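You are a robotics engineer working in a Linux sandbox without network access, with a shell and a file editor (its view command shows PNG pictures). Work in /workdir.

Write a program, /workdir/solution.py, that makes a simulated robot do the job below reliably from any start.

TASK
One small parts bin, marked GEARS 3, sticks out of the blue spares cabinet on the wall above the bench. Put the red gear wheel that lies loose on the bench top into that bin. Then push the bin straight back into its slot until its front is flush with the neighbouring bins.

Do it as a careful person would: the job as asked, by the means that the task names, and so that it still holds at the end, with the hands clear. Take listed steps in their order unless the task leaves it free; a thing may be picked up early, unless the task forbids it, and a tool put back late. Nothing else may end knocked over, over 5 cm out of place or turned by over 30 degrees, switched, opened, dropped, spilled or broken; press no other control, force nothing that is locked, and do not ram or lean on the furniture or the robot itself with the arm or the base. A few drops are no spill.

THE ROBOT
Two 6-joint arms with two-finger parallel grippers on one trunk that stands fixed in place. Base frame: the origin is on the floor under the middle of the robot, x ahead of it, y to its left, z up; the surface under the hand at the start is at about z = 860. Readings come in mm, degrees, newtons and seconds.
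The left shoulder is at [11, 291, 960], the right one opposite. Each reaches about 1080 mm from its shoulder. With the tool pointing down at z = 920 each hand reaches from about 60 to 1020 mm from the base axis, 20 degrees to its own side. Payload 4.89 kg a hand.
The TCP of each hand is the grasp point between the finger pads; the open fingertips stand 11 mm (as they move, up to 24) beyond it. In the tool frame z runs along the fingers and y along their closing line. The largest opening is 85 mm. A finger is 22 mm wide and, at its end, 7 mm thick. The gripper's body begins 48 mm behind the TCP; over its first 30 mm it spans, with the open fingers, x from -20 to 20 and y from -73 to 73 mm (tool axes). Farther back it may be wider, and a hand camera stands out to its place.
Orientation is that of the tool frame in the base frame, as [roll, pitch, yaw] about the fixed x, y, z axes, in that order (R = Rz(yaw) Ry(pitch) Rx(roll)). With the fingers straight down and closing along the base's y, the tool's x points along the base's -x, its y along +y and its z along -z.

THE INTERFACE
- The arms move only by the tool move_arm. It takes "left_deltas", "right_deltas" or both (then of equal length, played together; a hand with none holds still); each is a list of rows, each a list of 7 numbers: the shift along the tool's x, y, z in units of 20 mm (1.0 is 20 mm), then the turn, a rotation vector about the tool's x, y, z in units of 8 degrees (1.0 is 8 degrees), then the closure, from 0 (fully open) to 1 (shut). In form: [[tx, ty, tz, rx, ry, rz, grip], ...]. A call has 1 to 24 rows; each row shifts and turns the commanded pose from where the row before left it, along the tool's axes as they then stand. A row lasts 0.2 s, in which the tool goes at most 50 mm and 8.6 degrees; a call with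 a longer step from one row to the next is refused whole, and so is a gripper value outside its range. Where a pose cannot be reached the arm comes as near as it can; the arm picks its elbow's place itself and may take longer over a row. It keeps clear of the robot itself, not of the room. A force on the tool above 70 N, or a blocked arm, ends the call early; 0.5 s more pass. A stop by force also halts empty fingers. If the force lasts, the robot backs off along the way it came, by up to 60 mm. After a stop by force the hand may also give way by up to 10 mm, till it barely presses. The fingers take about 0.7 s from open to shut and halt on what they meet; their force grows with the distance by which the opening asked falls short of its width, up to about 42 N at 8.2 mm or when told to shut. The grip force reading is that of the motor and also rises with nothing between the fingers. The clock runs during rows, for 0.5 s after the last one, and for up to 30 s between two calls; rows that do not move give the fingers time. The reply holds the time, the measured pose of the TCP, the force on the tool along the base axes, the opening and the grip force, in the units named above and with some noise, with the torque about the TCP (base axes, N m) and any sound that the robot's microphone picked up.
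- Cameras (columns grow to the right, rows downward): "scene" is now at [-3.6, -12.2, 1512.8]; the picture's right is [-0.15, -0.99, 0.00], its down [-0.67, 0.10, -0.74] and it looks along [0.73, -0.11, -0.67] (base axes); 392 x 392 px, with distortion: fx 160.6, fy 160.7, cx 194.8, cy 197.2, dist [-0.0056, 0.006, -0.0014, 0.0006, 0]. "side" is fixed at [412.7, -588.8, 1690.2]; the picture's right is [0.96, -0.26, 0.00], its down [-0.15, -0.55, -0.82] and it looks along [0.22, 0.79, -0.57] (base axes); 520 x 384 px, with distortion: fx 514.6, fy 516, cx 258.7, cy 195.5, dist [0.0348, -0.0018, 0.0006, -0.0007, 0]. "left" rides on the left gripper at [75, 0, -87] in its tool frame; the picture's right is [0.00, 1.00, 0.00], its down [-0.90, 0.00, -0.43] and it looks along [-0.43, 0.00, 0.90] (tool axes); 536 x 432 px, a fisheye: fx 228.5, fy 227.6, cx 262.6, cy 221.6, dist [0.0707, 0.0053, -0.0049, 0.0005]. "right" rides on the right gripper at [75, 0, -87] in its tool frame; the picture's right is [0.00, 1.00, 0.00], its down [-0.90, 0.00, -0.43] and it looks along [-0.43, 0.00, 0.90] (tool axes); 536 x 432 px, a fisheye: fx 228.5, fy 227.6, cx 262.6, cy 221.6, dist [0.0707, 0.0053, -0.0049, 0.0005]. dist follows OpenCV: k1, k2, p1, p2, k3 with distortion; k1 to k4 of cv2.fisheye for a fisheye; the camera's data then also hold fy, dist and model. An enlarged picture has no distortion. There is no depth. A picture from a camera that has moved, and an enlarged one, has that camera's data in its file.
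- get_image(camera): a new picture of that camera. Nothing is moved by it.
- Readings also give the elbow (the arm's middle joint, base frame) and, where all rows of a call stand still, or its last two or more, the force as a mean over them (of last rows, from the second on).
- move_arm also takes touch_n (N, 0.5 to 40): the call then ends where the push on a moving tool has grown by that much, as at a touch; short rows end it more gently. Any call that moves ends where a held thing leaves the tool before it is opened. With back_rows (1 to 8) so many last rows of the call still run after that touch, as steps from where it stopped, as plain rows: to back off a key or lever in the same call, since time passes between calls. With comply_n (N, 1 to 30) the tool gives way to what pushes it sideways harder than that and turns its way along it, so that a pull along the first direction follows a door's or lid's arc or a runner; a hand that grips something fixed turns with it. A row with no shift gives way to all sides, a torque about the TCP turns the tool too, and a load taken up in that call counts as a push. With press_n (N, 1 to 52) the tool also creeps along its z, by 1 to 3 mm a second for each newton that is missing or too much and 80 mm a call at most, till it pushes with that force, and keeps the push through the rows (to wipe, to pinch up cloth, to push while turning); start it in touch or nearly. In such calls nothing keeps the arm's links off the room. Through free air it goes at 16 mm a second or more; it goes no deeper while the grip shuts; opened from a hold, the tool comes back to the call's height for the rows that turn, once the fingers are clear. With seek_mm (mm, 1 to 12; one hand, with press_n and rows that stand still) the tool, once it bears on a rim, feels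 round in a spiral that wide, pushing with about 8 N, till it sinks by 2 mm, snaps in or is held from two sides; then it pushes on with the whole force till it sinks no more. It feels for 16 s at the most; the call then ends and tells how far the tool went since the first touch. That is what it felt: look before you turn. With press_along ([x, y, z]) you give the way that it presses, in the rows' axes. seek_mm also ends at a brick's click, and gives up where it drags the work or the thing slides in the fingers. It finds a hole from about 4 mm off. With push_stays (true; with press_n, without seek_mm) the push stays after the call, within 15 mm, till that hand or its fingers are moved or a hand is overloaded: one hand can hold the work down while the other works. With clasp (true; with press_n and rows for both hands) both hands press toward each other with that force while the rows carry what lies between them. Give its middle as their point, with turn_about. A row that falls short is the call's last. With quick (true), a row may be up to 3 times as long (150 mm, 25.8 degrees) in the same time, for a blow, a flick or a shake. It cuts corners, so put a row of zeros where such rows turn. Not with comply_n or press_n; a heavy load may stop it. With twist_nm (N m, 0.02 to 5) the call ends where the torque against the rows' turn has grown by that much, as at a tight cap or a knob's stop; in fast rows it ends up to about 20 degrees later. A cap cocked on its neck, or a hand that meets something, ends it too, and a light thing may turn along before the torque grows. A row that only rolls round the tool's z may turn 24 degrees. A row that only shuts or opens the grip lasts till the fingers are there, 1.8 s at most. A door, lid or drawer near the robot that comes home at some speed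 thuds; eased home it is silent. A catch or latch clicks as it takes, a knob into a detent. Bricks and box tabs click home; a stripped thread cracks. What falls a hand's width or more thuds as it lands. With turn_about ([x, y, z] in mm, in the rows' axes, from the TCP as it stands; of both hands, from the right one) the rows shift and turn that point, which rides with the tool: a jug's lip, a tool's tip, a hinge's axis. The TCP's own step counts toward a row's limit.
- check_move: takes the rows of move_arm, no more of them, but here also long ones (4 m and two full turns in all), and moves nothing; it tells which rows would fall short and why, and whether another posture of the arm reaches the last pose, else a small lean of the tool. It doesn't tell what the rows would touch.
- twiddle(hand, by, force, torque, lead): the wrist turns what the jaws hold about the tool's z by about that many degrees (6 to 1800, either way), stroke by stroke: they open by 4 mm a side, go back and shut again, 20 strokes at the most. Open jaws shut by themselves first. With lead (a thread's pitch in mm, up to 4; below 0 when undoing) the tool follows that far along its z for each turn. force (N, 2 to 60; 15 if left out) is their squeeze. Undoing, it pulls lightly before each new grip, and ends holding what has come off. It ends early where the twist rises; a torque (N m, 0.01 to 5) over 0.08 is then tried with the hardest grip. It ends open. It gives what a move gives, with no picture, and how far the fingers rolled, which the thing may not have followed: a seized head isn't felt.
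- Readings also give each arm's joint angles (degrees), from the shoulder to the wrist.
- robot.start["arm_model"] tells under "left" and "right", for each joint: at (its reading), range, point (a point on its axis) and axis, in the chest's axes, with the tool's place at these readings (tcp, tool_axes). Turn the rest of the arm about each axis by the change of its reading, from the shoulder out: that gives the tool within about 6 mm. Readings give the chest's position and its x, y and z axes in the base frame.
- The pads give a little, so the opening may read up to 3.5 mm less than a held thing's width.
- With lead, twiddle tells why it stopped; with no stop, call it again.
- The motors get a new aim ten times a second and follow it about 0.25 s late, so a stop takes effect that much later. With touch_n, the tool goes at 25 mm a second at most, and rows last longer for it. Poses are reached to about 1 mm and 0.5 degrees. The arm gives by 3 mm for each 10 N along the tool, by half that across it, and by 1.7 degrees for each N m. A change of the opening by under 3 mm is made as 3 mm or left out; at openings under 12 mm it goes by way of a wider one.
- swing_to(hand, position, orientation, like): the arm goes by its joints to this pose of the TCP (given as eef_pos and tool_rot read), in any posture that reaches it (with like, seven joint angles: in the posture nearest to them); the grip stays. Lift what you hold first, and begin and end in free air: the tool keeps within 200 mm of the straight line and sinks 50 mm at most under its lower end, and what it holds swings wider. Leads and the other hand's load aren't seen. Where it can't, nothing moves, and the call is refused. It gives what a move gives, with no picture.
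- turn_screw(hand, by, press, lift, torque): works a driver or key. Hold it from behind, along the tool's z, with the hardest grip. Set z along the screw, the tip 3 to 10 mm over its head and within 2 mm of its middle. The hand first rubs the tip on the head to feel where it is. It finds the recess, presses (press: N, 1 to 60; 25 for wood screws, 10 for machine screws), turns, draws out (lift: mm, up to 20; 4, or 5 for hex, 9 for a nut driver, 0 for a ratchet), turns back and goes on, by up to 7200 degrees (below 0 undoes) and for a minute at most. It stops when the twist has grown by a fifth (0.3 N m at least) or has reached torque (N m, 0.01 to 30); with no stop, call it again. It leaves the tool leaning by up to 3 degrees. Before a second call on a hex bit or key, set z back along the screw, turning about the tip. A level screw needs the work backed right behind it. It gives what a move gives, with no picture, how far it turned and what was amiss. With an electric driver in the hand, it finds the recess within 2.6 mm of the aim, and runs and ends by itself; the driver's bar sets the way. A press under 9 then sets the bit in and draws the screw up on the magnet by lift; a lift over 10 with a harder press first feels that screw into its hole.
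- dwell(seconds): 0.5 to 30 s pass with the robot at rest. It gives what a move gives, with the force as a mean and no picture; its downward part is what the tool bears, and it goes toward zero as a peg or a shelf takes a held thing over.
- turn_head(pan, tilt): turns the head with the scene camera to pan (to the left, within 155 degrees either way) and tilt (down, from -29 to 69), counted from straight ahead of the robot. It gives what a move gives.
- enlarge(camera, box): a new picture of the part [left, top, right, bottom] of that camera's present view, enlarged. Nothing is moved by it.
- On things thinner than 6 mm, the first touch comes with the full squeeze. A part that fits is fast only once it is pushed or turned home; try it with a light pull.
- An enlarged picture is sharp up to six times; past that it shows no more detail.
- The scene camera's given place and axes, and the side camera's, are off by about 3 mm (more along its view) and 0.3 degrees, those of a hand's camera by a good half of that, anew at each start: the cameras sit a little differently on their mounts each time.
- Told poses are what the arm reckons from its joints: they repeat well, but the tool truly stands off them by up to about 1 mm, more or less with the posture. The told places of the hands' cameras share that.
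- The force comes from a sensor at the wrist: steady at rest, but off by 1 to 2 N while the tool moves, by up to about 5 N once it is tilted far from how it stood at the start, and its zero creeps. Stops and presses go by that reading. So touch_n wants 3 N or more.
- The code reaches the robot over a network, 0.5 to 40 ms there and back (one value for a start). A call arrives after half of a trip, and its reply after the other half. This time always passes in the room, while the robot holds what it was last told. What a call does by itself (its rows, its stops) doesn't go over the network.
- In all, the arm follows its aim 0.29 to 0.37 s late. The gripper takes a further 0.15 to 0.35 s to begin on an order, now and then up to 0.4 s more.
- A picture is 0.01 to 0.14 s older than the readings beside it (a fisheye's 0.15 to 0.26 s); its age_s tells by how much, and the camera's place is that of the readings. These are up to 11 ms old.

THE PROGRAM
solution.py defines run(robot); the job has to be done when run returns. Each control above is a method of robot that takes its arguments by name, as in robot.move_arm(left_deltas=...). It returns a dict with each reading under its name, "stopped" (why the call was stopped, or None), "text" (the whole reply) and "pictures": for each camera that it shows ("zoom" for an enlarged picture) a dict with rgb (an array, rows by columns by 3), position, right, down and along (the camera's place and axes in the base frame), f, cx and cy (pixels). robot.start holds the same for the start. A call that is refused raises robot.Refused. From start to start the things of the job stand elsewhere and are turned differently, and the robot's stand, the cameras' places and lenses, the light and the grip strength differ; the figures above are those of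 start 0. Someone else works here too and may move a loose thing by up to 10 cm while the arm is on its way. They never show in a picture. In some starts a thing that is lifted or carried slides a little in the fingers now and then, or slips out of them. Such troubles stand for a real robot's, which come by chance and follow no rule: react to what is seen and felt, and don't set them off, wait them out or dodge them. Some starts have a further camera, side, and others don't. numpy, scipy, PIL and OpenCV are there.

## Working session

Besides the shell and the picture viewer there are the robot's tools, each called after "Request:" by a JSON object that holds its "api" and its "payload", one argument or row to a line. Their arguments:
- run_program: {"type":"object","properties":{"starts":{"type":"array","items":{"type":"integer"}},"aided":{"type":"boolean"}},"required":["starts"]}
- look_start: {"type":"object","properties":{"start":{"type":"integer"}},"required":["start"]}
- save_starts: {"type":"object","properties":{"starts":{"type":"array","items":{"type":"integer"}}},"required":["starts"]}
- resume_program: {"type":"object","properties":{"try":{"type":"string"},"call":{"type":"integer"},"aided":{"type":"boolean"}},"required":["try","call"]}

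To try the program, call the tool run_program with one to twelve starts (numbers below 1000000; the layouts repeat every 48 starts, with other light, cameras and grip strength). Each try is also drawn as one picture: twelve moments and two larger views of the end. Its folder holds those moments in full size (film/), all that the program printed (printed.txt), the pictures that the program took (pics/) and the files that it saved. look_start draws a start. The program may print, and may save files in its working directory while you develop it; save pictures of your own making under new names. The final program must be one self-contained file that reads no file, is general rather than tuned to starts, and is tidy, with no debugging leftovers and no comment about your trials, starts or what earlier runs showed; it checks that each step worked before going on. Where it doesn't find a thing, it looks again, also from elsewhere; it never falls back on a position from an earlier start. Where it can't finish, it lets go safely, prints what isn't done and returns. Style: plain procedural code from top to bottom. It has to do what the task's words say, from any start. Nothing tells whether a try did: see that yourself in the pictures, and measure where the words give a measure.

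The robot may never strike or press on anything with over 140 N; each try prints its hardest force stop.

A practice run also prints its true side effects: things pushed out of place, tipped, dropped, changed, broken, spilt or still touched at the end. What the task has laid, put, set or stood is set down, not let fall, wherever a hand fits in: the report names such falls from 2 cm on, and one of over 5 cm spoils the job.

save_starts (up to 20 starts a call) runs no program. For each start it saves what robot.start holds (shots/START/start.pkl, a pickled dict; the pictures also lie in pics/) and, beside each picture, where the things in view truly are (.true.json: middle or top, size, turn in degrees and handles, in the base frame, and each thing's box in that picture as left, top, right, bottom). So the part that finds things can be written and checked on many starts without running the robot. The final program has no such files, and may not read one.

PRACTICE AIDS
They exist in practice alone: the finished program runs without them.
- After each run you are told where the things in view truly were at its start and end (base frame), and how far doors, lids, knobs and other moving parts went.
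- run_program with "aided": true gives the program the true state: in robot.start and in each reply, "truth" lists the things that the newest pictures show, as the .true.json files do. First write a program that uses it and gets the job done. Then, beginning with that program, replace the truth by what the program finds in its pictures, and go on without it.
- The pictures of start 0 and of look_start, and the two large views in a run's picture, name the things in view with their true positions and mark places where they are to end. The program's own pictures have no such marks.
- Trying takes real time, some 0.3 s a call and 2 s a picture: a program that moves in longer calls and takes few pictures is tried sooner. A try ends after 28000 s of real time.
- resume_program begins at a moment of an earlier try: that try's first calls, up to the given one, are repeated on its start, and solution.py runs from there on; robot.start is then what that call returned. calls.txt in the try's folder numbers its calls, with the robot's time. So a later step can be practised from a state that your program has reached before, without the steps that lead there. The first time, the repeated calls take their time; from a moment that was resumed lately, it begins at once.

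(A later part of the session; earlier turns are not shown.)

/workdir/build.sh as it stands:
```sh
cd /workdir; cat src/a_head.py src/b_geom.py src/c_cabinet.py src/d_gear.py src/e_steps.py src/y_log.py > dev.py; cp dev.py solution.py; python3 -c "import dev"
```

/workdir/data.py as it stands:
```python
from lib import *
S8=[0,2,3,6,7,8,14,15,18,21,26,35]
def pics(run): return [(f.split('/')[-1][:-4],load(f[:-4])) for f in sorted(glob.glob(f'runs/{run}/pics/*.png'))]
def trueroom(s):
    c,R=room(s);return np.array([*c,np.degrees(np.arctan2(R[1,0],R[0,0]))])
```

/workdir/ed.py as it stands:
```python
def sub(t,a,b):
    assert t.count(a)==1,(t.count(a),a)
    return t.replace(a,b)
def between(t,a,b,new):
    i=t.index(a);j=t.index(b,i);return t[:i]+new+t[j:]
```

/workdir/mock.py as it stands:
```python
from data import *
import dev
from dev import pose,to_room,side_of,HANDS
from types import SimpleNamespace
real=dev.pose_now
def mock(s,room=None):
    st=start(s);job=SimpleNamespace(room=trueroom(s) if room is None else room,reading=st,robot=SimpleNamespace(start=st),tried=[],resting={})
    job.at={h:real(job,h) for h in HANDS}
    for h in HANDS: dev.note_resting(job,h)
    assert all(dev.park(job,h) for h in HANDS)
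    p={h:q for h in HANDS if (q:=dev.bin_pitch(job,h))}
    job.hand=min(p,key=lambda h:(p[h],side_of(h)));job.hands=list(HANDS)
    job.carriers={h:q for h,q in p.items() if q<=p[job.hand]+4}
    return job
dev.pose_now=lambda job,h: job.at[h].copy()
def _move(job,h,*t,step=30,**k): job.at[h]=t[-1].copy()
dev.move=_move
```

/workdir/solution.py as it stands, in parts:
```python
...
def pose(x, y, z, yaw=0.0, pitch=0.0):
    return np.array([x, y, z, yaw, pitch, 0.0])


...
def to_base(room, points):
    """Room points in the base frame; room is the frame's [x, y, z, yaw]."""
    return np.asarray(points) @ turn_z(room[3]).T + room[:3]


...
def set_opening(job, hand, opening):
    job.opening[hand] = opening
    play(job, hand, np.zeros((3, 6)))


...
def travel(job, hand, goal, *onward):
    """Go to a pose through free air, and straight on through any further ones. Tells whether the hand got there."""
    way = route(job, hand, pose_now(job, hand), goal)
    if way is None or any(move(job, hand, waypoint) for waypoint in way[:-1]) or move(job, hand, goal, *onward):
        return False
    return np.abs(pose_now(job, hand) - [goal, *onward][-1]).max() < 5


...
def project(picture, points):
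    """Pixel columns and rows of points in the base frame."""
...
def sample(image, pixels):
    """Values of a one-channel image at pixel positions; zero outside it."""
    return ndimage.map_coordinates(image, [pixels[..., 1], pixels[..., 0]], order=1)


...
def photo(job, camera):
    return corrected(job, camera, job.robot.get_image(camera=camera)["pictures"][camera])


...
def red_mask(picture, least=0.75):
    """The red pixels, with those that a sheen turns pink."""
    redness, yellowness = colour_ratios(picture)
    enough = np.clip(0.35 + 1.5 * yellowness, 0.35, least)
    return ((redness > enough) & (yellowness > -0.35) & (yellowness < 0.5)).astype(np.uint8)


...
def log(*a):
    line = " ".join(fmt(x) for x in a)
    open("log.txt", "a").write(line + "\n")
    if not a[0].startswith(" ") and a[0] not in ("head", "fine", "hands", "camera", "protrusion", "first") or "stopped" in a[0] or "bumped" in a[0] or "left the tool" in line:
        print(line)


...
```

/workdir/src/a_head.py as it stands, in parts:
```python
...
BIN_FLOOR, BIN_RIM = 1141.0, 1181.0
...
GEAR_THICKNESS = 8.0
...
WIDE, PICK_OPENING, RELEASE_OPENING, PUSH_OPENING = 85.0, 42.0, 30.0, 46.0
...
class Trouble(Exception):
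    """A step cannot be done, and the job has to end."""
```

```bash
cd /workdir && cat src/e_steps.py src/y_log.py; cat t_binview.py
```

```text
# ---------------------------------------------------------------- getting ready

def free_hand(job, hand):
    """Open a hand and, if it is down among the things, lift it straight up. Tells whether it is free."""
    set_opening(job, hand, WIDE)
    if job.reading[hand + "_opening"] < WIDE - 10:
        print(f"The {hand} hand is caught in something, and stays where it is so as not to drag that along.")
        return False
    here = pose_now(job, hand)
    if here[2] < TRAVEL_Z:
        move(job, hand, here + pose(0, 0, TRAVEL_Z + 20 - here[2]), step=6)
    return True


def look_for_cabinet(job):
    """Find the room frame roughly with the head camera. Tells whether it did."""
    lens = job.robot.start["pictures"]["scene"]
    for pan in (0, -30, 30, -60, 60):
        job.robot.turn_head(pan=pan, tilt=22)
        room, score = search_grid(enlarged(job, "scene", (lens["cx"], lens["cy"]), 0.55 * lens["f"]))
        log("head", pan, room, score)
        if score > 0.02:
            job.room = room
            return True
    return False


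def way_into_bin(pitch):
    """From in front of the shelf, over the bin's rim and down to its floor."""
    return [pose(x, 0, z, 0, pitch) for x, z in ((-250, BIN_RIM + 31), (-74, BIN_RIM + 29), (-45, BIN_RIM - 5),
                                                 (-32, BIN_RIM - 11), (-32, BIN_FLOOR + 4))]


def bin_pitch(job, hand):
    """The steepest tilt with which this hand passes under the shelf and reaches into the bin, or None."""
    push = [CABINET_VIEW, pose(-140, 0, PUSH_Z, 0, PUSH_PITCH), pose(3, 0, PUSH_Z, 0, PUSH_PITCH)]
    for pitch in range(40, 56, 2):
        if all(clearances(job, hand, way, furniture=SURROUNDINGS).min() > 10 for way in (way_into_bin(pitch), push)):
            return pitch
    return None


def bin_stands_out(job):
    """Fit the room frame closely with the hand's camera and measure how far the bin stands out."""
    for shift in ((0, 0), (-30, -30), (-20, 30)):
        if not travel(job, job.hand, CABINET_VIEW + pose(*shift, 0)):
            continue
        view = photo(job, job.hand)
        cabinet = enlarged(job, job.hand, project(view, to_base(job.room, [0, 0, BAR_Z[2]])), 145)
        room, score = fit_grid(cabinet, job.room, (6, 3, 1.5), True)
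        log("fine", room, score)
        if score < 0.08:
            continue
        job.room = room
        labels = enlarged(job, job.hand, project(view, to_base(room, [0, 0, LABEL_Z - 10])), 80)
        depth, match = bin_protrusion(job, labels)
        log("protrusion", depth, match)
        if match > 0.75:
            return depth
    raise Trouble("the bin cannot be made out in the cabinet")


def get_ready(job):
    """Find the cabinet, move the hands aside, and see which of them can carry the gear to the bin."""
    job.hands = [hand for hand in HANDS if free_hand(job, hand)]
    for hand in HANDS:
        note_resting(job, hand)
    look_for_cabinet(job)
    job.hands = [hand for hand in job.hands if park(job, hand)]
    if not look_for_cabinet(job):
        raise Trouble("the blue cabinet is nowhere to be seen")
    for hand in job.hands:
        check_camera(job, hand)
    pitches = {hand: pitch for hand in job.hands if (pitch := bin_pitch(job, hand))}
    log("hands", pitches)
    if not pitches:
        raise Trouble("neither hand reaches the bin")
    job.hand = min(pitches, key=lambda hand: (pitches[hand], side_of(hand)))
    job.carriers = {hand: pitch for hand, pitch in pitches.items() if pitch <= pitches[job.hand] + 4}
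    if bin_stands_out(job) < 80:
        raise Trouble("the bin does not stand far enough out to reach into it")


def use_hand(job, hand, opening):
    """Go on with this hand, opened so far; the other one rests aside."""
    if hand != job.hand and not park(job, job.hand):
        raise Trouble(f"the {job.hand} hand cannot be moved aside")
    job.hand = hand
    set_opening(job, hand, opening)


# ---------------------------------------------------------------- picking the gear up

def look_from(job, x, y, yaw, pitch):
    """Bring the working hand's camera over a spot, or as near to it as there is room. Tells whether it did."""
    start, wanted = pose_now(job, job.hand), pose(x, y, TRAVEL_Z, yaw, pitch)
    wanted[:2] -= (tool_axes(wanted) @ CAMERA_FROM_TIPS)[:2]
    for nudge in sorted(np.mgrid[-300:101:50, -100:101:50].reshape(2, -1).T, key=np.linalg.norm):
        goal = wanted + pose(*nudge, 0)
        if clearances(job, job.hand, [goal, goal]).min() > 20 and route(job, job.hand, start, goal):
            log("   view", goal, nudge)
            return travel(job, job.hand, goal)
    return False


def wheels_in_view(job):
    """Solid red things of about the gear's size in the hand camera's view, each enlarged; the likeliest first."""
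    spots = [patch for patch in red_patches(job, photo(job, job.hand), 0.62)
             if 0.55 < patch.size < 1.9 and box_distance(patch.place, BENCH_LOW, BENCH_HIGH) < 80]
    for spot in sorted(spots, key=lambda patch: abs(np.log(patch.size)) + 1 - patch.solid)[:6]:
        for patch in red_patches(job, enlarged(job, job.hand, spot.pixel, max(36, spot.width))):
            if patch.width > 25: log("  patch", patch.place, patch.size, patch.teeth, patch.solid)
            if patch.solid > 0.8 and 0.88 < patch.size < 1.8:
                yield patch


def find_gear(job):
    """Look over the bench from one place after another till the gear is seen. Gives its place, or None.

    It is known by its teeth or, if it stands on its rim and shows none, by having its size from many sides.
    """
    wheels = []
    for hand in sorted(job.hands, key=lambda hand: hand != job.hand):
        use_hand(job, hand, WIDE)
        for view in SEARCH_VIEWS:
            if not look_from(job, *view):
                continue
            for wheel in wheels_in_view(job):
                if wheel.teeth > 0.015:
                    log("search", view, wheel.place, wheel.size)
                    return wheel.place if wheel.size < 1.025 else wheel.eye + wheel.reach * wheel.line
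                wheels.append(wheel)
        gear = agreed_place([wheel for wheel in wheels if wheel.solid > 0.87], 0.07)
        log("agreed", len(wheels), gear)
        if gear is not None:
            return gear
    return None


def gear_from_all_sides(job, pictures, gear):
    """The gear's place, with its height over the bench, from where the lines of sight to it cross."""
    place = agreed_place([patch for picture in pictures for patch in red_patches(job, picture, 0.62)
                          if np.linalg.norm(np.cross(gear - patch.eye, patch.line)) < GEAR_SPAN], 0.25)
    log("  crossed", place)
    if place is None:
        return gear
    return place if place[2] > LYING_Z + 4.5 else np.array([*place[:2], LYING_Z])


def way_to_gear(gear, grasp):
    """The poses over the clutter, a little short of the gear, and with the pads at its sides."""
    forward, pitch = turn_z(grasp.yaw)[:, 0], np.radians(grasp.pitch)
    tips = gear + (12 * np.sin(pitch) + grasp.offset) * forward
    tips[2] += FINGER_WIDTH / 2 * abs(np.sin(pitch)) - GEAR_THICKNESS / 2
    rise = np.array([0, 0, 1]) - (grasp.approach == "along the fingers") * np.tan(pitch) * forward
    top, near, down = (pose(*(tips + height * rise), grasp.yaw, grasp.pitch) for height in (TRAVEL_Z - tips[2], 35, 0))
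    if grasp.approach == "from mid-bench":
        top[0] = np.clip(top[0], *MID_BENCH_X)
    return [top, near, down]


def room_for(job, gear, grasp, clutter):
    """A smooth minimum of the gaps that the arm keeps on its way down to the gear."""
    gaps = clearances(job, grasp.hand, way_to_gear(gear, grasp), clutter, step=8)
    return gaps.min() - 3 * np.log(np.exp((gaps.min() - gaps) / 3).sum())


def plan_grasp(job, gear, clutter):
    """The hand, turn and tilt that leave the most room, upright if possible and unlike the grasps tried there."""
    def rated(hand, yaw, pitch, approach, offset=0):
        grasp = SimpleNamespace(hand=hand, yaw=yaw, pitch=pitch, approach=approach, offset=offset)
        grasp.gap = room_for(job, gear, grasp, clutter)
        repeats = sum(abs(yaw - old_yaw) < 40 and np.linalg.norm(gear - place) < 15 for place, old_yaw in job.tried)
        grasp.cost = (20 * np.logaddexp(0, (3 - grasp.gap) / 6) + 0.006 * pitch ** 2 + 0.01 * abs(yaw) + abs(offset)
                      + 0.2 * job.carriers[hand] + (hand != job.hand) + (approach != "from mid-bench") + 8 * repeats)
        return grasp

    choices = product(job.carriers, range(-195, 196, 15), GRASP_PITCHES, APPROACHES)
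    grasps = sorted((rated(*choice) for choice in choices), key=lambda grasp: grasp.cost)
    grasps += [rated(grasp.hand, grasp.yaw, grasp.pitch, grasp.approach, offset)
               for grasp in grasps[:40] for offset in (-5, 5) if offset * grasp.pitch <= 0 and abs(grasp.pitch) <= 20]
    for grasp in sorted((grasp for grasp in grasps if grasp.gap > -8), key=lambda grasp: grasp.cost):
        top, front = way_to_gear(gear, grasp)[0], way_into_bin(job.carriers[grasp.hand])[0]
        if route(job, grasp.hand, pose_now(job, grasp.hand), top) and route(job, grasp.hand, top, front):
            return grasp
    return None


def gear_before_fingers(job, expected):
    """Where exactly the gear lies, seen from close by; None if it is no longer where it was."""
    view = photo(job, job.hand)
    close_up = enlarged(job, job.hand, project(view, to_base(job.room, expected)), 60)
    for patch in red_patches(job, close_up, height=expected[2]):
        if patch.width > 25: log("  near", patch.place, patch.size, patch.teeth, patch.solid)
        if patch.solid > 0.7 and abs(patch.size - 1) < 0.15 and np.linalg.norm(patch.place - expected) < 20:
            return patch.place
    return None


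def holds_something(job):
    return job.opening[job.hand] == 0 and job.reading[job.hand + "_opening"] > 3


def holds_gear(job):
    """Whether the fingers are kept apart by something red and no wider than the gear."""
    if not holds_something(job) or job.reading[job.hand + "_opening"] > GEAR_SPAN + 2:
        return False
    view = photo(job, job.hand)
    column, row = project(view, to_base(job.room, pose_now(job, job.hand)[:3])).astype(int)
    red = red_mask(view, 0.62)[row - 35:row + 35, column - 22:column + 22].sum()
    log("  held", job.reading[job.hand + "_opening"], red)
    return red > 60


def touch_down(job, low):
    """Feel the way straight down to a pose, and rise a little from what is touched."""
    if move(job, job.hand, low, step=1.5, touch_n=4):
        log("  touched at", pose_now(job, job.hand), job.reading[job.hand + "_force"])
        move(job, job.hand, pose_now(job, job.hand) + pose(0, 0, 1.5))


def climb(job, way):
    """Follow the rest of a rising way to its end, also if a stop comes between."""
    for waypoint in way:
        for _ in range(2):
            if pose_now(job, job.hand)[2] < waypoint[2] - 3:
                if move(job, job.hand, waypoint, step=12):
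                    log("  climb stopped", job.reading["stopped"])


def close_on_gear(job, gear, grasp, clutter):
    """From over the clutter, go down to the gear, aim anew and shut the fingers. Tells whether they hold it."""
    if move(job, job.hand, way_to_gear(gear, grasp)[1], step=10, touch_n=6):
        log("  bumped", pose_now(job, job.hand), job.reading["stopped"])
        return False
    gear = gear_before_fingers(job, gear)
    if gear is None or room_for(job, gear, grasp, clutter) < min(grasp.gap - 4, 4):
        return False
    job.way_back = _, near, down = way_to_gear(gear, grasp)
    move(job, job.hand, near, step=10)
    if move(job, job.hand, down + 0.25 * (near - down), step=4, touch_n=5):
        log("  bumped", pose_now(job, job.hand), job.reading["stopped"])
        return False
    touch_down(job, down + pose(0, 0, -5))
    if pose_now(job, job.hand)[2] > down[2] + GEAR_THICKNESS - 3:
        return False
    set_opening(job, job.hand, 0)
    return holds_gear(job)


def survey(job, gear):
    """Look at the gear from ever more sides till there is a roomy grasp. Gives (its place, the grasp, the map)."""
    gear_y = to_base(job.room, gear)[1]
    pictures = [photo(job, job.hand)]
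    for hand in sorted(job.hands, key=lambda hand: -side_of(hand) * gear_y - 100 * (hand == job.hand)):
        use_hand(job, hand, WIDE)
        for ring in (INNER_RING, OUTER_RING):
            for x, y, yaw, pitch in ring:
                if look_from(job, gear[0] + x, gear[1] + y, yaw, pitch):
                    pictures.append(photo(job, hand))
            gear = gear_from_all_sides(job, pictures, gear)
            clutter = clutter_map(job, pictures, gear)
            grasp = plan_grasp(job, gear, clutter)
            dump(job, gear, pictures)
            log("grasp", hand, len(pictures), gear, grasp and vars(grasp))
            if grasp and grasp.gap > (10 if ring is INNER_RING else 5):
                return gear, grasp, clutter
    if grasp is None:
        raise Trouble("there is no room to take hold of the gear wheel")
    return gear, grasp, clutter


def pick_up(job, gear):
    """Take the gear and lift it over the clutter. Tells whether it is in the hand."""
    gear, grasp, clutter = survey(job, gear)
    use_hand(job, grasp.hand, PICK_OPENING)
    job.way_back = way_to_gear(gear, grasp)
    job.tried.append((gear, grasp.yaw))
    if not travel(job, job.hand, job.way_back[0]):
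        return False
    if not close_on_gear(job, gear, grasp, clutter):
        set_opening(job, job.hand, PICK_OPENING)
    climb(job, job.way_back[::-1])
    return holds_something(job)


# ---------------------------------------------------------------- the bin

def set_into_bin(job):
    """Carry the gear into the bin, let go of it there, and come out again."""
    front, over, *inside, floor = way_into_bin(job.carriers[job.hand])
    if not travel(job, job.hand, front, over):
        log("  carry stopped", job.reading["stopped"], pose_now(job, job.hand))
        return
    if not any(move(job, job.hand, waypoint, step=4, touch_n=6) for waypoint in inside):
        touch_down(job, floor)
    x, _, z = pose_now(job, job.hand)[:3]
    log("  in bin", pose_now(job, job.hand), job.reading["stopped"], job.reading[job.hand + "_opening"])
    if x > -60 and z < BIN_RIM - 8:
        set_opening(job, job.hand, RELEASE_OPENING)
    climb(job, [*inside[::-1], over])
    move(job, job.hand, front)


def gear_in_bin(job):
    """Look into the open bin, from two places if need be, for red on its floor."""
    for shift in (0, -35):
        if travel(job, job.hand, BIN_VIEW + pose(shift, 0, 0)):
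            view = photo(job, job.hand)
            x, y = np.mgrid[-75:25, -40:41]
            floor = to_base(job.room, np.stack([x, y, BIN_FLOOR + GEAR_THICKNESS + 0 * x], -1))
            red = sample(red_mask(view, 0.62), project(view, floor)).sum()
            log("  red in bin", red)
            if red > 60:
                return True
    return False


def put_back(job):
    """Set a gear that is still in the hand down where it was taken or, with no way there, straight below."""
    if job.hand is None or not holds_something(job):
        return
    top, near, down = job.way_back
    if travel(job, job.hand, top):
        move(job, job.hand, near, step=10, touch_n=6)
    else:
        top = near = pose_now(job, job.hand)
        down = pose(*top[:2], BENCH_Z, *top[3:5])
    touch_down(job, down)
    set_opening(job, job.hand, PICK_OPENING)
    climb(job, [near, top])


def deliver_gear(job):
    """Fetch the gear and set it into the bin, anew if it was moved or has slipped, till it is seen in there."""
    for _ in range(10):
        gear = find_gear(job)
        if gear is None:
            if gear_in_bin(job):
                return
            raise Trouble("the red gear wheel is nowhere to be seen")
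        if pick_up(job, gear):
            set_into_bin(job)
            put_back(job)
            if gear_in_bin(job):
                return
    raise Trouble("the gear wheel could not be brought into the bin")


def push_bin_home(job):
    """Push on the bin's front, a finger to each side of its tab, till it is seen to be flush."""
    set_opening(job, job.hand, PUSH_OPENING)
    for force in (10, 25, 40):
        if not travel(job, job.hand, pose(-170, 0, PUSH_Z, 0, PUSH_PITCH)):
            raise Trouble("the hand cannot get in front of the bin")
        move(job, job.hand, pose(-15, 0, PUSH_Z, 0, PUSH_PITCH), step=7, touch_n=40)
        log("  pushed", pose_now(job, job.hand), job.reading[job.hand + "_force"], job.reading["stopped"])
        move(job, job.hand, pose(force / 2, 0, PUSH_Z, 0, PUSH_PITCH), step=1.5, touch_n=force)
        log("  pushed", pose_now(job, job.hand), job.reading[job.hand + "_force"], job.reading["stopped"])
        move(job, job.hand, pose(-170, 0, PUSH_Z, 0, PUSH_PITCH), step=20)
        if bin_stands_out(job) < 2.5:
            return
    raise Trouble("the bin does not go all the way in")


# ---------------------------------------------------------------- the job

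def run(robot):
    job = SimpleNamespace(
        robot=robot,
        reading=robot.start,    # the newest readings
        room=UNKNOWN_ROOM,      # the room frame's place in the base frame
        hands=[],               # the hands that are free to move
        hand=None,              # the one at work
        carriers={},            # those that reach into the bin, each with its tilt there
        opening={},             # the opening asked of each hand
        resting={},             # the space that each arm takes up at rest
        camera_error={},        # how far off each hand camera's told place is
        tried=[],               # the place and turn of each grasp so far
        way_back=None)          # the way down to where the gear was taken
    to_do = ["put the gear wheel into the bin", "push the bin flush"]
    try:
        get_ready(job)
        deliver_gear(job)
        to_do.pop(0)
        push_bin_home(job)
        print("Done: the gear wheel is in the bin, and the bin is flush.")
    except (Trouble, robot.Refused) as trouble:
        print(f"Not done: {'; '.join(to_do)} ({trouble}).")
        put_back(job)
    if job.hand:
        park(job, job.hand)


def fmt(x):
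    if isinstance(x, np.ndarray): return "[" + " ".join("%.1f" % v for v in x) + "]"
    if isinstance(x, (float, np.floating)): return "%.3g" % x
    if isinstance(x, dict): return " ".join(fmt(v) for v in x.values())
    return str(x)[:75]


def log(*a):
    line = " ".join(fmt(x) for x in a)
    open("log.txt", "a").write(line + "\n")
    if not a[0].startswith(" ") and a[0] not in ("head", "fine", "hands", "camera", "protrusion", "first") or "stopped" in a[0] or "bumped" in a[0] or "left the tool" in line:
        print(line)


def dump(job, gear, pictures):
    import pickle
    state = {k: v for k, v in vars(job).items() if k != "robot"}
    state["reading"] = {k: v for k, v in job.reading.items() if k != "pictures"}
    pickle.dump((state, gear, [{k: (cv2.imencode(".png", v)[1] if k == "rgb" else v) for k, v in p.items()} for p in pictures]), open(f"survey{len(job.tried)}.pkl", "wb"))
from mock import *
import sys
jobs={s:mock(s) for s in range(36) if s!=30}
for v in eval(sys.argv[1]):
    v=pose(*v);cam=v[:3]+dev.tool_axes(v)@dev.CAMERA_FROM_TIPS;k=32/(cam[2]-1181)
    res={h:[(round(float(dev.clearances(j,h,[v,v]).min())),bool(dev.route(j,h,dev.way_into_bin(40)[0],v))) for s,j in jobs.items() if h in j.carriers] for h in HANDS}
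    print(v[:5],'cam',cam.round(),'sees x>%.0f |y| hidden %.0f'%(-98+(-98-cam[0])*k,max(0,abs(cam[1])-41)*k),{h:(max(r)[0],sum(x[1] for x in r),len(r)) for h,r in res.items()})
```

```bash
cd /workdir && cat ed.py && grep -h protrusion runs/01[4-9]*/log.txt runs/020*/log.txt 2>/dev/null | awk '{print $2}' | sort -n | uniq -c; ls runs/020_start49; tail -40 runs/020_start49/solution.py; cat mock.py; cat rep.py
```

```text
def sub(t,a,b):
    assert t.count(a)==1,(t.count(a),a)
    return t.replace(a,b)
def between(t,a,b,new):
    i=t.index(a);j=t.index(b,i);return t[:i]+new+t[j:]
     21 0
      5 98.5
      4 99
     16 99.5
      9 100
calls.txt
film
film.png
log.txt
pics
printed.txt
solution.py
survey0.pkl
survey1.pkl
survey2.pkl
    if job.hand:
        park(job, job.hand)


def fmt(x):
    if isinstance(x, np.ndarray): return "[" + " ".join("%.1f" % v for v in x) + "]"
    if isinstance(x, (float, np.floating)): return "%.3g" % x
    if isinstance(x, dict): return " ".join(fmt(v) for v in x.values())
    return str(x)[:75]


def log(*a):
    line = " ".join(fmt(x) for x in a)
    open("log.txt", "a").write(line + "\n")
    if not a[0].startswith(" ") and a[0] not in ("head", "fine", "hands", "camera", "protrusion", "first") or "stopped" in a[0] or "bumped" in a[0] or "left the tool" in line:
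        print(line)


def dump(job, gear, pictures):
    import pickle
    state = {k: v for k, v in vars(job).items() if k != "robot"}
    state["reading"] = {k: v for k, v in job.reading.items() if k != "pictures"}
    pickle.dump((state, gear, [{k: (cv2.imencode(".png", v)[1] if k == "rgb" else v) for k, v in p.items()} for p in pictures]), open(f"survey{len(job.tried)}.pkl", "wb"))


plain_deliver = deliver_gear
def deliver_gear(job):
    global GRASP_PITCHES, toothedness
    keep, GRASP_PITCHES = GRASP_PITCHES, (-30,)
    while not pick_up(job, find_gear(job)): pass
    GRASP_PITCHES = keep
    high = pose(-455, -170, 1130, 0, 48)
    travel(job, job.hand, high)
    move(job, job.hand, pose(-455, -170, 900, 0, 48), step=15)
    touch_down(job, pose(-455, -170, 865, 0, 48))
    set_opening(job, job.hand, 40)
    move(job, job.hand, high, step=15)
    log("STOOD UP")
    toothedness = lambda outline: 0.0
    plain_deliver(job)
from data import *
import dev
from dev import pose,to_room,side_of,HANDS
from types import SimpleNamespace
real=dev.pose_now
def mock(s,room=None):
    st=start(s);job=SimpleNamespace(room=trueroom(s) if room is None else room,reading=st,robot=SimpleNamespace(start=st),tried=[],resting={})
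    job.at={h:real(job,h) for h in HANDS}
    for h in HANDS: dev.note_resting(job,h)
    assert all(dev.park(job,h) for h in HANDS)
    p={h:q for h in HANDS if (q:=dev.bin_pitch(job,h))}
    job.hand=min(p,key=lambda h:(p[h],side_of(h)));job.hands=list(HANDS)
    job.carriers={h:q for h,q in p.items() if q<=p[job.hand]+4}
    return job
dev.pose_now=lambda job,h: job.at[h].copy()
def _move(job,h,*t,step=30,**k): job.at[h]=t[-1].copy()
dev.move=_move
import sys,re,glob,numpy as np
from data import *
for d in sorted(glob.glob(f'runs/{sys.argv[1]}_start*'),key=lambda d:int(d.split('start')[1])):
    s=int(d.split('start')[1]);L=open(d+'/log.txt').read().split('\n')
    def vec(l): return np.array(re.search(r'\[(.*?)\]',l).group(1).split(),float)
    def first(k): return next((l for l in L if l.startswith(k)),None)
    out=[str(s)]+[l[7] +l[l.index(' ',8):] for l in L if l.startswith('camera')]
    r=vec(first('fine'));out.append('head %s fine %s'%(min(float(l.split()[-1]) for l in L if l.startswith('head')),first('fine').split()[-1]))
    try:
        out.append('room err %s'%np.round(r-trueroom(s%48),1))
        n=vec(first('  near'));a=np.radians(r[3]);R=np.array([[np.cos(a),-np.sin(a)],[np.sin(a),np.cos(a)]])
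        out.append('near err %s'%np.round(R@n[:2]+r[:2]-truth(s)['gear wheel']['centre'][:2],1))
    except Exception as x: pass
    out.append('touch '+','.join('%.1f'%vec(l)[2] for l in L if 'touched' in l))
    out.append('red '+','.join(l.split()[-1] for l in L if 'red in bin' in l))
    out.append('out '+','.join(l.split()[1] for l in L if l.startswith('protr')))
    print(' | '.join(out))
```

```bash
cd /workdir && grep -n "BIN_VIEW" src/*.py && sed -n '/^def gear_in_bin/,/^def put_back/p' src/e_steps.py && ls runs | tail -5
```

```text
src/a_head.py:71:BIN_VIEW = np.array([-50.0, 0, 1245, 0, 62, 0])
src/e_steps.py:310:        if travel(job, job.hand, BIN_VIEW + pose(shift, 0, 0)):
def gear_in_bin(job):
    """Look into the open bin, from two places if need be, for red on its floor."""
    for shift in (0, -35):
        if travel(job, job.hand, BIN_VIEW + pose(shift, 0, 0)):
            view = photo(job, job.hand)
            x, y = np.mgrid[-75:25, -40:41]
            floor = to_base(job.room, np.stack([x, y, BIN_FLOOR + GEAR_THICKNESS + 0 * x], -1))
            red = sample(red_mask(view, 0.62), project(view, floor)).sum()
            log("  red in bin", red)
            if red > 60:
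                return True
    return False


def put_back(job):
019_start48
019_start96
020_start112
020_start49
020_start72
```

```bash
cd /workdir && python3 - <<'EOF'
from ed import *
t=open('src/a_head.py').read()
t=sub(t,'''BIN_VIEW = np.array([-50.0, 0, 1245, 0, 62, 0])
''','''BIN_VIEWS = ((-50, 0, 1245, 0, 62), (-55, 50, 1265, 30, 62), (-62, 80, 1270, 60, 72), (-62, -80, 1270, -60, 72))
''')
open('src/a_head.py','w').write(t)
t=open('src/e_steps.py').read()
t=between(t,'def gear_in_bin','def put_back','''def gear_in_bin(job):
    """Look into the open bin, over its front and if need be over its sides, for red on its floor."""
    x, y = np.mgrid[-90:25, -40:41]
    floor = to_base(job.room, np.stack([x, y, BIN_FLOOR + GEAR_THICKNESS + 0 * x], -1))
    for place in BIN_VIEWS:
        if travel(job, job.hand, pose(*place)):
            view = photo(job, job.hand)
            red = sample(red_mask(view, 0.62), project(view, floor)).sum()
            log("red in bin", place, red)
            if red > 60:
                return True
    return False


''')
t=sub(t,'''            if gear_in_bin(job):
                return
            raise Trouble("the red gear''','''            raise Trouble("the red gear''')
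open('src/e_steps.py','w').write(t)
EOF
sh build.sh && cat >> solution.py <<'EOF'


def way_into_bin(pitch):
    return [pose(x, 0, z, 0, pitch) for x, z in ((-250, BIN_RIM + 31), (-74, BIN_RIM + 29), (-45, BIN_RIM - 5),
                                                 (-32, BIN_RIM - 11), (-32, BIN_FLOOR + 4))]

def gear_in_bin(job):
    x, y = np.mgrid[-90:25, -40:41]
    floor = to_base(job.room, np.stack([x, y, BIN_FLOOR + GEAR_THICKNESS + 0 * x], -1))
    seen = False
    for place in BIN_VIEWS:
        if travel(job, job.hand, pose(*place)):
            view = photo(job, job.hand)
            red = sample(red_mask(view, 0.62), project(view, floor)).sum()
            log("red in bin", job.hand, place, red)
            cv2.imwrite("binview_%d_%d.png" % (len(job.tried), place[1]), view["rgb"][:, :, ::-1])
            seen |= red > 60
        else:
            log("no way", job.hand, place, job.reading["stopped"])
    return seen

plain_deliver = deliver_gear
def deliver_gear(job):
    set_opening(job, job.hand, RELEASE_OPENING)
    log("EMPTY", gear_in_bin(job))
    plain_deliver(job)
EOF
python3 -c "import solution"
```

```text
(no output)
```

```bash
cd /workdir && grep -n "BIN_VIEW" src/*.py && tail -30 solution.py && ls runs | tail -3
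```

```text
src/a_head.py:71:BIN_VIEWS = ((-50, 0, 1245, 0, 62), (-55, 50, 1265, 30, 62), (-62, 80, 1270, 60, 72), (-62, -80, 1270, -60, 72))
src/e_steps.py:311:    for place in BIN_VIEWS:
    import pickle
    state = {k: v for k, v in vars(job).items() if k != "robot"}
    state["reading"] = {k: v for k, v in job.reading.items() if k != "pictures"}
    pickle.dump((state, gear, [{k: (cv2.imencode(".png", v)[1] if k == "rgb" else v) for k, v in p.items()} for p in pictures]), open(f"survey{len(job.tried)}.pkl", "wb"))


def way_into_bin(pitch):
    return [pose(x, 0, z, 0, pitch) for x, z in ((-250, BIN_RIM + 31), (-74, BIN_RIM + 29), (-45, BIN_RIM - 5),
                                                 (-32, BIN_RIM - 11), (-32, BIN_FLOOR + 4))]

def gear_in_bin(job):
    x, y = np.mgrid[-90:25, -40:41]
    floor = to_base(job.room, np.stack([x, y, BIN_FLOOR + GEAR_THICKNESS + 0 * x], -1))
    seen = False
    for place in BIN_VIEWS:
        if travel(job, job.hand, pose(*place)):
            view = photo(job, job.hand)
            red = sample(red_mask(view, 0.62), project(view, floor)).sum()
            log("red in bin", job.hand, place, red)
            cv2.imwrite("binview_%d_%d.png" % (len(job.tried), place[1]), view["rgb"][:, :, ::-1])
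            seen |= red > 60
        else:
            log("no way", job.hand, place, job.reading["stopped"])
    return seen

plain_deliver = deliver_gear
def deliver_gear(job):
    set_opening(job, job.hand, RELEASE_OPENING)
    log("EMPTY", gear_in_bin(job))
    plain_deliver(job)
020_start112
020_start49
020_start72
```

Request:
{"api": "run_program", "payload": {
  "starts": [49,112,96,53,60,68]
}}

```text
start 49: the program ran to its end; ended at 165 s after 87 calls; force stops 0; side effects: none; picture: runs/021_start49/film.png
truly, at the start (base frame, mm): gear wheel middle [360.0, -73.0, 864.0], turned -66.0 degrees; gears three drawer inside top [788.0, 120.0, 1139.0], turned -90.0 degrees; gears three drawer middle [806.0, 120.0, 1151.0], slid to 100.0 (shut 0.0, open 110.0); toy carousel top middle [499.0, 230.0, 995.0], turned to -0.0 degrees (shut 0.0, open 360.0)
truly, at the end (base frame, mm): gear wheel middle [908.0, 121.0, 1145.0], turned -62.0 degrees; gears three drawer inside top [888.0, 120.0, 1139.0], turned -90.0 degrees; gears three drawer middle [906.0, 120.0, 1151.0], slid to -0.0 (shut 0.0, open 110.0); light bulb middle [450.0, 514.0, 917.0], turned -90.0 degrees; light bulb middle [450.0, 450.0, 917.0], turned -90.0 degrees; toy boat cabin middle [475.0, 605.0, 877.0], turned 0.0 degrees; light bulb middle [450.0, 386.0, 917.0], turned -90.0 degrees; toy boat cabin middle [550.0, 605.0, 877.0], turned 0.0 degrees; wooden toy boat middle [420.0, 745.0, 877.0], turned -90.0 degrees; bulb stand middle [450.0, 450.0, 875.0], turned -90.0 degrees; cordless glue gun power switch middle [750.0, 718.0, 1046.0], turned to 0.0 degrees (shut 0.0, open 90.0); wooden toy boat middle [530.0, 745.0, 877.0], turned -90.0 degrees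; lamp tester test key middle [655.0, 495.0, 909.0], slid to -0.0 (shut 0.0, open 3.0)
truly, parts that move: gears three drawer slides from 0 (shut) to 110 (open) mm: 100 at the start, -0 to 100 on the way, -0 at the end; toy carousel top turns from 0 (shut) to 360 (open) degrees: -0 at the start, -0 to -0 on the way, -0 at the end; cordless glue gun power switch turns from 0 (shut) to 90 (open) degrees: 0 at the start, 0 to 0 on the way, 0 at the end; lamp tester test key slides from 0 (shut) to 3 (open) mm: -0 at the start, -0 to -0 on the way, -0 at the end; knobs three drawer slides from 0 (shut) to 110 (open) mm: 0 at the start, 0 to 0 on the way, 0 at the end; knobs four drawer slides from 0 (shut) to 110 (open) mm: 0 at the start, 0 to 0 on the way, 0 at the end; motors three drawer slides from 0 (shut) to 110 (open) mm: -0 at the start, -0 to -0 on the way, -0 at the end; battery charger left contact clip turns from 0 (shut) to 100 (open) degrees: 100 at the start, 100 to 100 on the way, 100 at the end
red in bin right (-50, 0, 1245, 0, 62) 0
red in bin right (-55, 50, 1265, 30, 62) 0
red in bin right (-62, 80, 1270, 60, 72) 0
no way right (-62, -80, 1270, -60, 72) None
EMPTY False
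search (-420, -130, 0, 0) [-475.1 -194.8 864.0] 1.01
grasp right 7 [-474.7 -195.2 864.0] right 0 0 from mid-bench 0 63.3 8
red in bin right (-50, 0, 1245, 0, 62) 575
red in bin right (-55, 50, 1265, 30, 62) 729
red in bin right (-62, 80, 1270, 60, 72) 456
no way right (-62, -80, 1270, -60, 72) None
Done: the gear wheel is in the bin, and the bin is flush.

start 112: the program ran to its end; ended at 162 s after 87 calls; force stops 0; side effects: none; picture: runs/021_start112/film.png
truly, at the start (base frame, mm): gear wheel middle [345.0, -88.0, 864.0], turned 147.0 degrees; gears three drawer inside top [788.0, 120.0, 1139.0], turned -90.0 degrees; gears three drawer middle [806.0, 120.0, 1151.0], slid to 100.0 (shut 0.0, open 110.0); toy carousel top middle [509.0, 230.0, 995.0], turned to -0.0 degrees (shut 0.0, open 360.0)
truly, at the end (base frame, mm): gear wheel middle [918.0, 120.0, 1145.0], turned 146.0 degrees; gears three drawer inside top [888.0, 120.0, 1139.0], turned -90.0 degrees; gears three drawer middle [906.0, 120.0, 1151.0], slid to -0.0 (shut 0.0, open 110.0); light bulb middle [450.0, 514.0, 917.0], turned -90.0 degrees; light bulb middle [450.0, 450.0, 917.0], turned -90.0 degrees; toy boat cabin middle [475.0, 605.0, 877.0], turned 0.0 degrees; light bulb middle [450.0, 386.0, 917.0], turned -90.0 degrees; toy boat cabin middle [550.0, 605.0, 877.0], turned 0.0 degrees; wooden toy boat middle [420.0, 745.0, 877.0], turned -90.0 degrees; bulb stand middle [450.0, 450.0, 875.0], turned -90.0 degrees; cordless glue gun power switch middle [750.0, 718.0, 1046.0], turned to 0.0 degrees (shut 0.0, open 90.0); wooden toy boat middle [530.0, 745.0, 877.0], turned -90.0 degrees; lamp tester test key middle [655.0, 495.0, 909.0], slid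 to -0.0 (shut 0.0, open 3.0)
truly, parts that move: gears three drawer slides from 0 (shut) to 110 (open) mm: 100 at the start, -0 to 100 on the way, -0 at the end; toy carousel top turns from 0 (shut) to 360 (open) degrees: -0 at the start, -0 to -0 on the way, -0 at the end; cordless glue gun power switch turns from 0 (shut) to 90 (open) degrees: 0 at the start, 0 to 0 on the way, 0 at the end; lamp tester test key slides from 0 (shut) to 3 (open) mm: -0 at the start, -0 to -0 on the way, -0 at the end; knobs four drawer slides from 0 (shut) to 110 (open) mm: 0 at the start, 0 to 0 on the way, 0 at the end; knobs three drawer slides from 0 (shut) to 110 (open) mm: 0 at the start, 0 to 0 on the way, 0 at the end; motors four drawer slides from 0 (shut) to 110 (open) mm: -0 at the start, -0 to -0 on the way, -0 at the end; motors three drawer slides from 0 (shut) to 110 (open) mm: -0 at the start, -0 to -0 on the way, -0 at the end
red in bin right (-50, 0, 1245, 0, 62) 0
red in bin right (-55, 50, 1265, 30, 62) 0
red in bin right (-62, 80, 1270, 60, 72) 0
no way right (-62, -80, 1270, -60, 72) None
EMPTY False
search (-420, -130, 0, 0) [-490.8 -207.6 864.0] 0.991
grasp right 7 [-492.6 -209.0 864.0] right 0 0 from mid-bench 0 71.4 8
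red in bin right (-50, 0, 1245, 0, 62) 786
red in bin right (-55, 50, 1265, 30, 62) 737
red in bin right (-62, 80, 1270, 60, 72) 589
no way right (-62, -80, 1270, -60, 72) None
Done: the gear wheel is in the bin, and the bin is flush.

start 96: the program ran to its end; ended at 233 s after 117 calls; force stops 0; side effects: none; picture: runs/021_start96/film.png
truly, at the start (base frame, mm): gear wheel middle [694.0, 85.0, 864.0], turned 120.0 degrees; gears three drawer middle [756.0, 70.0, 1151.0], slid to 100.0 (shut 0.0, open 110.0); toy carousel top middle [441.0, 180.0, 995.0], turned to -0.0 degrees (shut 0.0, open 360.0); toy carousel battery lid middle [435.0, 97.0, 943.0], turned to -0.0 degrees (shut 0.0, open 100.0)
truly, at the end (base frame, mm): gear wheel middle [853.0, 70.0, 1145.0], turned 169.0 degrees; gears three drawer inside top [838.0, 70.0, 1139.0], turned -90.0 degrees; gears three drawer middle [856.0, 70.0, 1151.0], slid to -0.0 (shut 0.0, open 110.0); light bulb middle [400.0, 464.0, 917.0], turned -90.0 degrees; cordless glue gun power switch middle [700.0, 668.0, 1046.0], turned to 0.0 degrees (shut 0.0, open 90.0); toy boat cabin middle [425.0, 555.0, 877.0], turned 0.0 degrees; light bulb middle [400.0, 400.0, 917.0], turned -90.0 degrees; toy boat cabin middle [500.0, 555.0, 877.0], turned 0.0 degrees; wooden toy boat middle [480.0, 695.0, 877.0], turned -90.0 degrees; light bulb middle [400.0, 336.0, 917.0], turned -90.0 degrees; cordless glue gun middle [700.0, 675.0, 948.0], turned 0.0 degrees; lamp tester test key middle [605.0, 445.0, 909.0], slid to -0.0 (shut 0.0, open 3.0); bulb stand middle [400.0, 400.0, 875.0], turned -90.0 degrees
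truly, parts that move: gears three drawer slides from 0 (shut) to 110 (open) mm: 100 at the start, -0 to 100 on the way, -0 at the end; toy carousel top turns from 0 (shut) to 360 (open) degrees: -0 at the start, -0 to -0 on the way, -0 at the end; toy carousel battery lid turns from 0 (shut) to 100 (open) degrees: -0 at the start, -0 to -0 on the way, -0 at the end; cordless glue gun power switch turns from 0 (shut) to 90 (open) degrees: 0 at the start, 0 to 0 on the way, 0 at the end; cordless glue gun trigger slides from 0 (shut) to 8 (open) mm: -0 at the start, -0 to -0 on the way, -0 at the end; lamp tester test key slides from 0 (shut) to 3 (open) mm: -0 at the start, -0 to -0 on the way, -0 at the end; knobs three drawer slides from 0 (shut) to 110 (open) mm: 0 at the start, 0 to 0 on the way, 0 at the end; motors three drawer slides from 0 (shut) to 110 (open) mm: -0 at the start, -0 to -0 on the way, -0 at the end
red in bin right (-50, 0, 1245, 0, 62) 0
red in bin right (-55, 50, 1265, 30, 62) 0
red in bin right (-62, 80, 1270, 60, 72) 0
no way right (-62, -80, 1270, -60, 72) None
EMPTY False
search (-420, -130, 0, 0) [-96.0 14.1 864.0] 1
grasp left 7 [-96.0 15.0 864.0] right -45 30 from mid-bench 0 2.66 29.3
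grasp left 11 [-95.8 15.1 864.0] left -60 30 from mid-bench 0 2.5 28.7
grasp right 17 [-95.7 14.9 864.0] right -45 30 from mid-bench 0 5.11 24.5
grasp right 20 [-95.5 14.8 864.0] right -45 30 from mid-bench 0 5.14 24.5
red in bin right (-50, 0, 1245, 0, 62) 500
red in bin right (-55, 50, 1265, 30, 62) 708
red in bin right (-62, 80, 1270, 60, 72) 391
no way right (-62, -80, 1270, -60, 72) None
Done: the gear wheel is in the bin, and the bin is flush.

start 53: the program ran to its end; ended at 224 s after 112 calls; force stops 0; side effects: none; picture: runs/021_start53/film.png
truly, at the start (base frame, mm): gear wheel middle [484.0, -11.0, 864.0], turned 29.0 degrees; gears three drawer inside top [838.0, 120.0, 1139.0], turned -90.0 degrees; gears three drawer middle [856.0, 120.0, 1151.0], slid to 100.0 (shut 0.0, open 110.0); toy carousel top middle [500.0, 194.0, 995.0], turned to -0.0 degrees (shut 0.0, open 360.0)
truly, at the end (base frame, mm): gear wheel middle [965.0, 126.0, 1145.0], turned 67.0 degrees; gears three drawer inside top [938.0, 120.0, 1139.0], turned -90.0 degrees; gears three drawer middle [956.0, 120.0, 1151.0], slid to -0.0 (shut 0.0, open 110.0); light bulb middle [500.0, 514.0, 917.0], turned -90.0 degrees; light bulb middle [500.0, 450.0, 917.0], turned -90.0 degrees; toy boat cabin middle [525.0, 605.0, 877.0], turned 0.0 degrees; light bulb middle [500.0, 386.0, 917.0], turned -90.0 degrees; wooden toy boat middle [470.0, 745.0, 877.0], turned -90.0 degrees; toy boat cabin middle [600.0, 605.0, 877.0], turned 0.0 degrees; bulb stand middle [500.0, 450.0, 875.0], turned -90.0 degrees; wooden toy boat middle [580.0, 745.0, 877.0], turned -90.0 degrees
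truly, parts that move: gears three drawer slides from 0 (shut) to 110 (open) mm: 100 at the start, -0 to 100 on the way, -0 at the end; toy carousel top turns from 0 (shut) to 360 (open) degrees: -0 at the start, -0 to -0 on the way, -0 at the end; knobs three drawer slides from 0 (shut) to 110 (open) mm: 0 at the start, 0 to 0 on the way, 0 at the end; motors three drawer slides from 0 (shut) to 110 (open) mm: -0 at the start, -0 to -0 on the way, -0 at the end; knobs two drawer slides from 0 (shut) to 110 (open) mm: 0 at the start, 0 to 0 on the way, 0 at the end; knobs four drawer slides from 0 (shut) to 110 (open) mm: 0 at the start, 0 to 0 on the way, 0 at the end; motors two drawer slides from 0 (shut) to 110 (open) mm: -0 at the start, -0 to -0 on the way, -0 at the end; motors four drawer slides from 0 (shut) to 110 (open) mm: -0 at the start, -0 to -0 on the way, -0 at the end
red in bin left (-50, 0, 1245, 0, 62) 0
red in bin left (-55, 50, 1265, 30, 62) 0
no way left (-62, 80, 1270, 60, 72) None
red in bin left (-62, -80, 1270, -60, 72) 0
EMPTY False
search (-420, -130, 0, 0) [-399.3 -131.1 864.0] 1
grasp left 7 [-399.7 -131.5 864.0] left -60 -10 from mid-bench 0 18 10.8
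search (-420, -130, 0, 0) [-447.0 -151.9 864.0] 1
grasp left 7 [-447.4 -152.7 864.0] right -30 0 from mid-bench 0 28.5 10.4
red in bin right (-50, 0, 1245, 0, 62) 718
red in bin right (-55, 50, 1265, 30, 62) 738
red in bin right (-62, 80, 1270, 60, 72) 608
no way right (-62, -80, 1270, -60, 72) None
Done: the gear wheel is in the bin, and the bin is flush.

start 60: the program ran to its end; ended at 154 s after 86 calls; force stops 0; side effects: none; picture: runs/021_start60/film.png
truly, at the start (base frame, mm): gear wheel middle [510.0, 16.0, 864.0], turned -132.0 degrees; gears three drawer inside top [938.0, -30.0, 1139.0], turned -90.0 degrees; gears three drawer middle [956.0, -30.0, 1151.0], slid to 100.0 (shut 0.0, open 110.0)
truly, at the end (base frame, mm): gear wheel middle [1059.0, -28.0, 1145.0], turned -121.0 degrees; gears three drawer inside top [1038.0, -30.0, 1139.0], turned -90.0 degrees; gears three drawer middle [1056.0, -30.0, 1151.0], slid to -0.0 (shut 0.0, open 110.0); wooden toy boat middle [570.0, 595.0, 877.0], turned -90.0 degrees; sanding block middle [565.0, 752.0, 875.0], turned 0.0 degrees; light bulb middle [600.0, 364.0, 917.0], turned -90.0 degrees
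truly, parts that move: gears three drawer slides from 0 (shut) to 110 (open) mm: 100 at the start, -0 to 100 on the way, -0 at the end; knobs three drawer slides from 0 (shut) to 110 (open) mm: 0 at the start, 0 to 0 on the way, 0 at the end; motors three drawer slides from 0 (shut) to 110 (open) mm: -0 at the start, -0 to -0 on the way, -0 at the end; knobs four drawer slides from 0 (shut) to 110 (open) mm: 0 at the start, 0 to 0 on the way, 0 at the end; knobs two drawer slides from 0 (shut) to 110 (open) mm: 0 at the start, 0 to 0 on the way, 0 at the end; motors four drawer slides from 0 (shut) to 110 (open) mm: -0 at the start, -0 to -0 on the way, -0 at the end; motors two drawer slides from 0 (shut) to 110 (open) mm: -0 at the start, -0 to -0 on the way, -0 at the end; battery charger left contact clip turns from 0 (shut) to 100 (open) degrees: 100 at the start, 100 to 100 on the way, 100 at the end
red in bin right (-50, 0, 1245, 0, 62) 0
red in bin right (-55, 50, 1265, 30, 62) 0
red in bin right (-62, 80, 1270, 60, 72) 0
no way right (-62, -80, 1270, -60, 72) None
EMPTY False
search (-420, -130, 0, 0) [-476.1 45.2 864.0] 1.01
grasp right 7 [-476.3 45.3 864.0] right 0 10 from mid-bench 0 21.3 10.7
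red in bin right (-50, 0, 1245, 0, 62) 595
red in bin right (-55, 50, 1265, 30, 62) 733
red in bin right (-62, 80, 1270, 60, 72) 542
no way right (-62, -80, 1270, -60, 72) None
Done: the gear wheel is in the bin, and the bin is flush.

start 68: the program ran to its end; ended at 244 s after 133 calls; force stops 0; side effects: none; picture: runs/021_start68/film.png
truly, at the start (base frame, mm): gear wheel middle [625.0, -84.0, 864.0], turned 72.0 degrees; gears three drawer inside top [838.0, 70.0, 1139.0], turned -90.0 degrees; gears three drawer middle [856.0, 70.0, 1151.0], slid to 100.0 (shut 0.0, open 110.0); toy carousel top middle [500.0, 144.0, 995.0], turned to -0.0 degrees (shut 0.0, open 360.0)
truly, at the end (base frame, mm): gear wheel middle [970.0, 69.0, 1145.0], turned 148.0 degrees; gears three drawer inside top [938.0, 70.0, 1139.0], turned -90.0 degrees; gears three drawer middle [956.0, 70.0, 1151.0], slid to -0.0 (shut 0.0, open 110.0); light bulb middle [500.0, 464.0, 917.0], turned -90.0 degrees; light bulb middle [500.0, 400.0, 917.0], turned -90.0 degrees; wooden toy boat middle [470.0, 695.0, 877.0], turned -90.0 degrees; toy boat cabin middle [525.0, 555.0, 877.0], turned 0.0 degrees; toy boat cabin middle [600.0, 555.0, 877.0], turned 0.0 degrees; light bulb middle [500.0, 336.0, 917.0], turned -90.0 degrees; wooden toy boat middle [580.0, 695.0, 877.0], turned -90.0 degrees; bulb stand middle [500.0, 400.0, 875.0], turned -90.0 degrees
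truly, parts that move: gears three drawer slides from 0 (shut) to 110 (open) mm: 100 at the start, -0 to 100 on the way, -0 at the end; toy carousel top turns from 0 (shut) to 360 (open) degrees: -0 at the start, -0 to -0 on the way, -0 at the end; knobs three drawer slides from 0 (shut) to 110 (open) mm: 0 at the start, 0 to 0 on the way, 0 at the end; knobs four drawer slides from 0 (shut) to 110 (open) mm: 0 at the start, 0 to 0 on the way, 0 at the end; motors three drawer slides from 0 (shut) to 110 (open) mm: -0 at the start, -0 to -0 on the way, -0 at the end; knobs two drawer slides from 0 (shut) to 110 (open) mm: 0 at the start, 0 to 0 on the way, 0 at the end; motors four drawer slides from 0 (shut) to 110 (open) mm: -0 at the start, -0 to -0 on the way, -0 at the end; battery charger left contact clip turns from 0 (shut) to 100 (open) degrees: 100 at the start, 100 to 100 on the way, 100 at the end
red in bin right (-50, 0, 1245, 0, 62) 0
red in bin right (-55, 50, 1265, 30, 62) 0
red in bin right (-62, 80, 1270, 60, 72) 0
no way right (-62, -80, 1270, -60, 72) None
EMPTY False
search (-420, -130, 0, 0) [-261.2 -153.5 864.0] 0.994
grasp right 7 [-261.0 -154.0 864.0] right 0 20 from mid-bench 0 23 11.1
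  carry stopped stopped in row 7 (right hand): the held thing left the tool; the commanded  [-247.2 -2.2 1211.4 -0.3 39.5 0.5]
red in bin right (-50, 0, 1245, 0, 62) 0
red in bin right (-55, 50, 1265, 30, 62) 0
red in bin right (-62, 80, 1270, 60, 72) 0
no way right (-62, -80, 1270, -60, 72) None
search (-420, -130, 0, 0) [-258.8 -27.7 864.0] 0.99
grasp right 7 [-257.8 -27.1 864.0] right -75 10 from mid-bench 0 7.84 16.7
grasp right 11 [-257.7 -27.0 864.0] right -60 0 from mid-bench 0 8.37 15.5
red in bin right (-50, 0, 1245, 0, 62) 796
red in bin right (-55, 50, 1265, 30, 62) 741
red in bin right (-62, 80, 1270, 60, 72) 578
no way right (-62, -80, 1270, -60, 72) None
Done: the gear wheel is in the bin, and the bin is flush.
```

```bash
cd /workdir && python3 - <<'EOF'
import cv2,numpy as np
r1=[cv2.imread(f'runs/021_start96/binview_1_{y}.png') for y in (0,50,80)]
r2=[cv2.imread(f'runs/021_start53/binview_0_{y}.png') for y in (0,50,-80)]
cv2.imwrite('my/binview2.png',np.vstack([np.hstack(r1),np.hstack(r2)]))
EOF
sh build.sh && sed -n '/^plain_deliver/,$p' runs/020_start49/solution.py >> solution.py && python3 -c "import solution" && tail -18 solution.py
```

```text
    state = {k: v for k, v in vars(job).items() if k != "robot"}
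    state["reading"] = {k: v for k, v in job.reading.items() if k != "pictures"}
    pickle.dump((state, gear, [{k: (cv2.imencode(".png", v)[1] if k == "rgb" else v) for k, v in p.items()} for p in pictures]), open(f"survey{len(job.tried)}.pkl", "wb"))
plain_deliver = deliver_gear
def deliver_gear(job):
    global GRASP_PITCHES, toothedness
    keep, GRASP_PITCHES = GRASP_PITCHES, (-30,)
    while not pick_up(job, find_gear(job)): pass
    GRASP_PITCHES = keep
    high = pose(-455, -170, 1130, 0, 48)
    travel(job, job.hand, high)
    move(job, job.hand, pose(-455, -170, 900, 0, 48), step=15)
    touch_down(job, pose(-455, -170, 865, 0, 48))
    set_opening(job, job.hand, 40)
    move(job, job.hand, high, step=15)
    log("STOOD UP")
    toothedness = lambda outline: 0.0
    plain_deliver(job)
```

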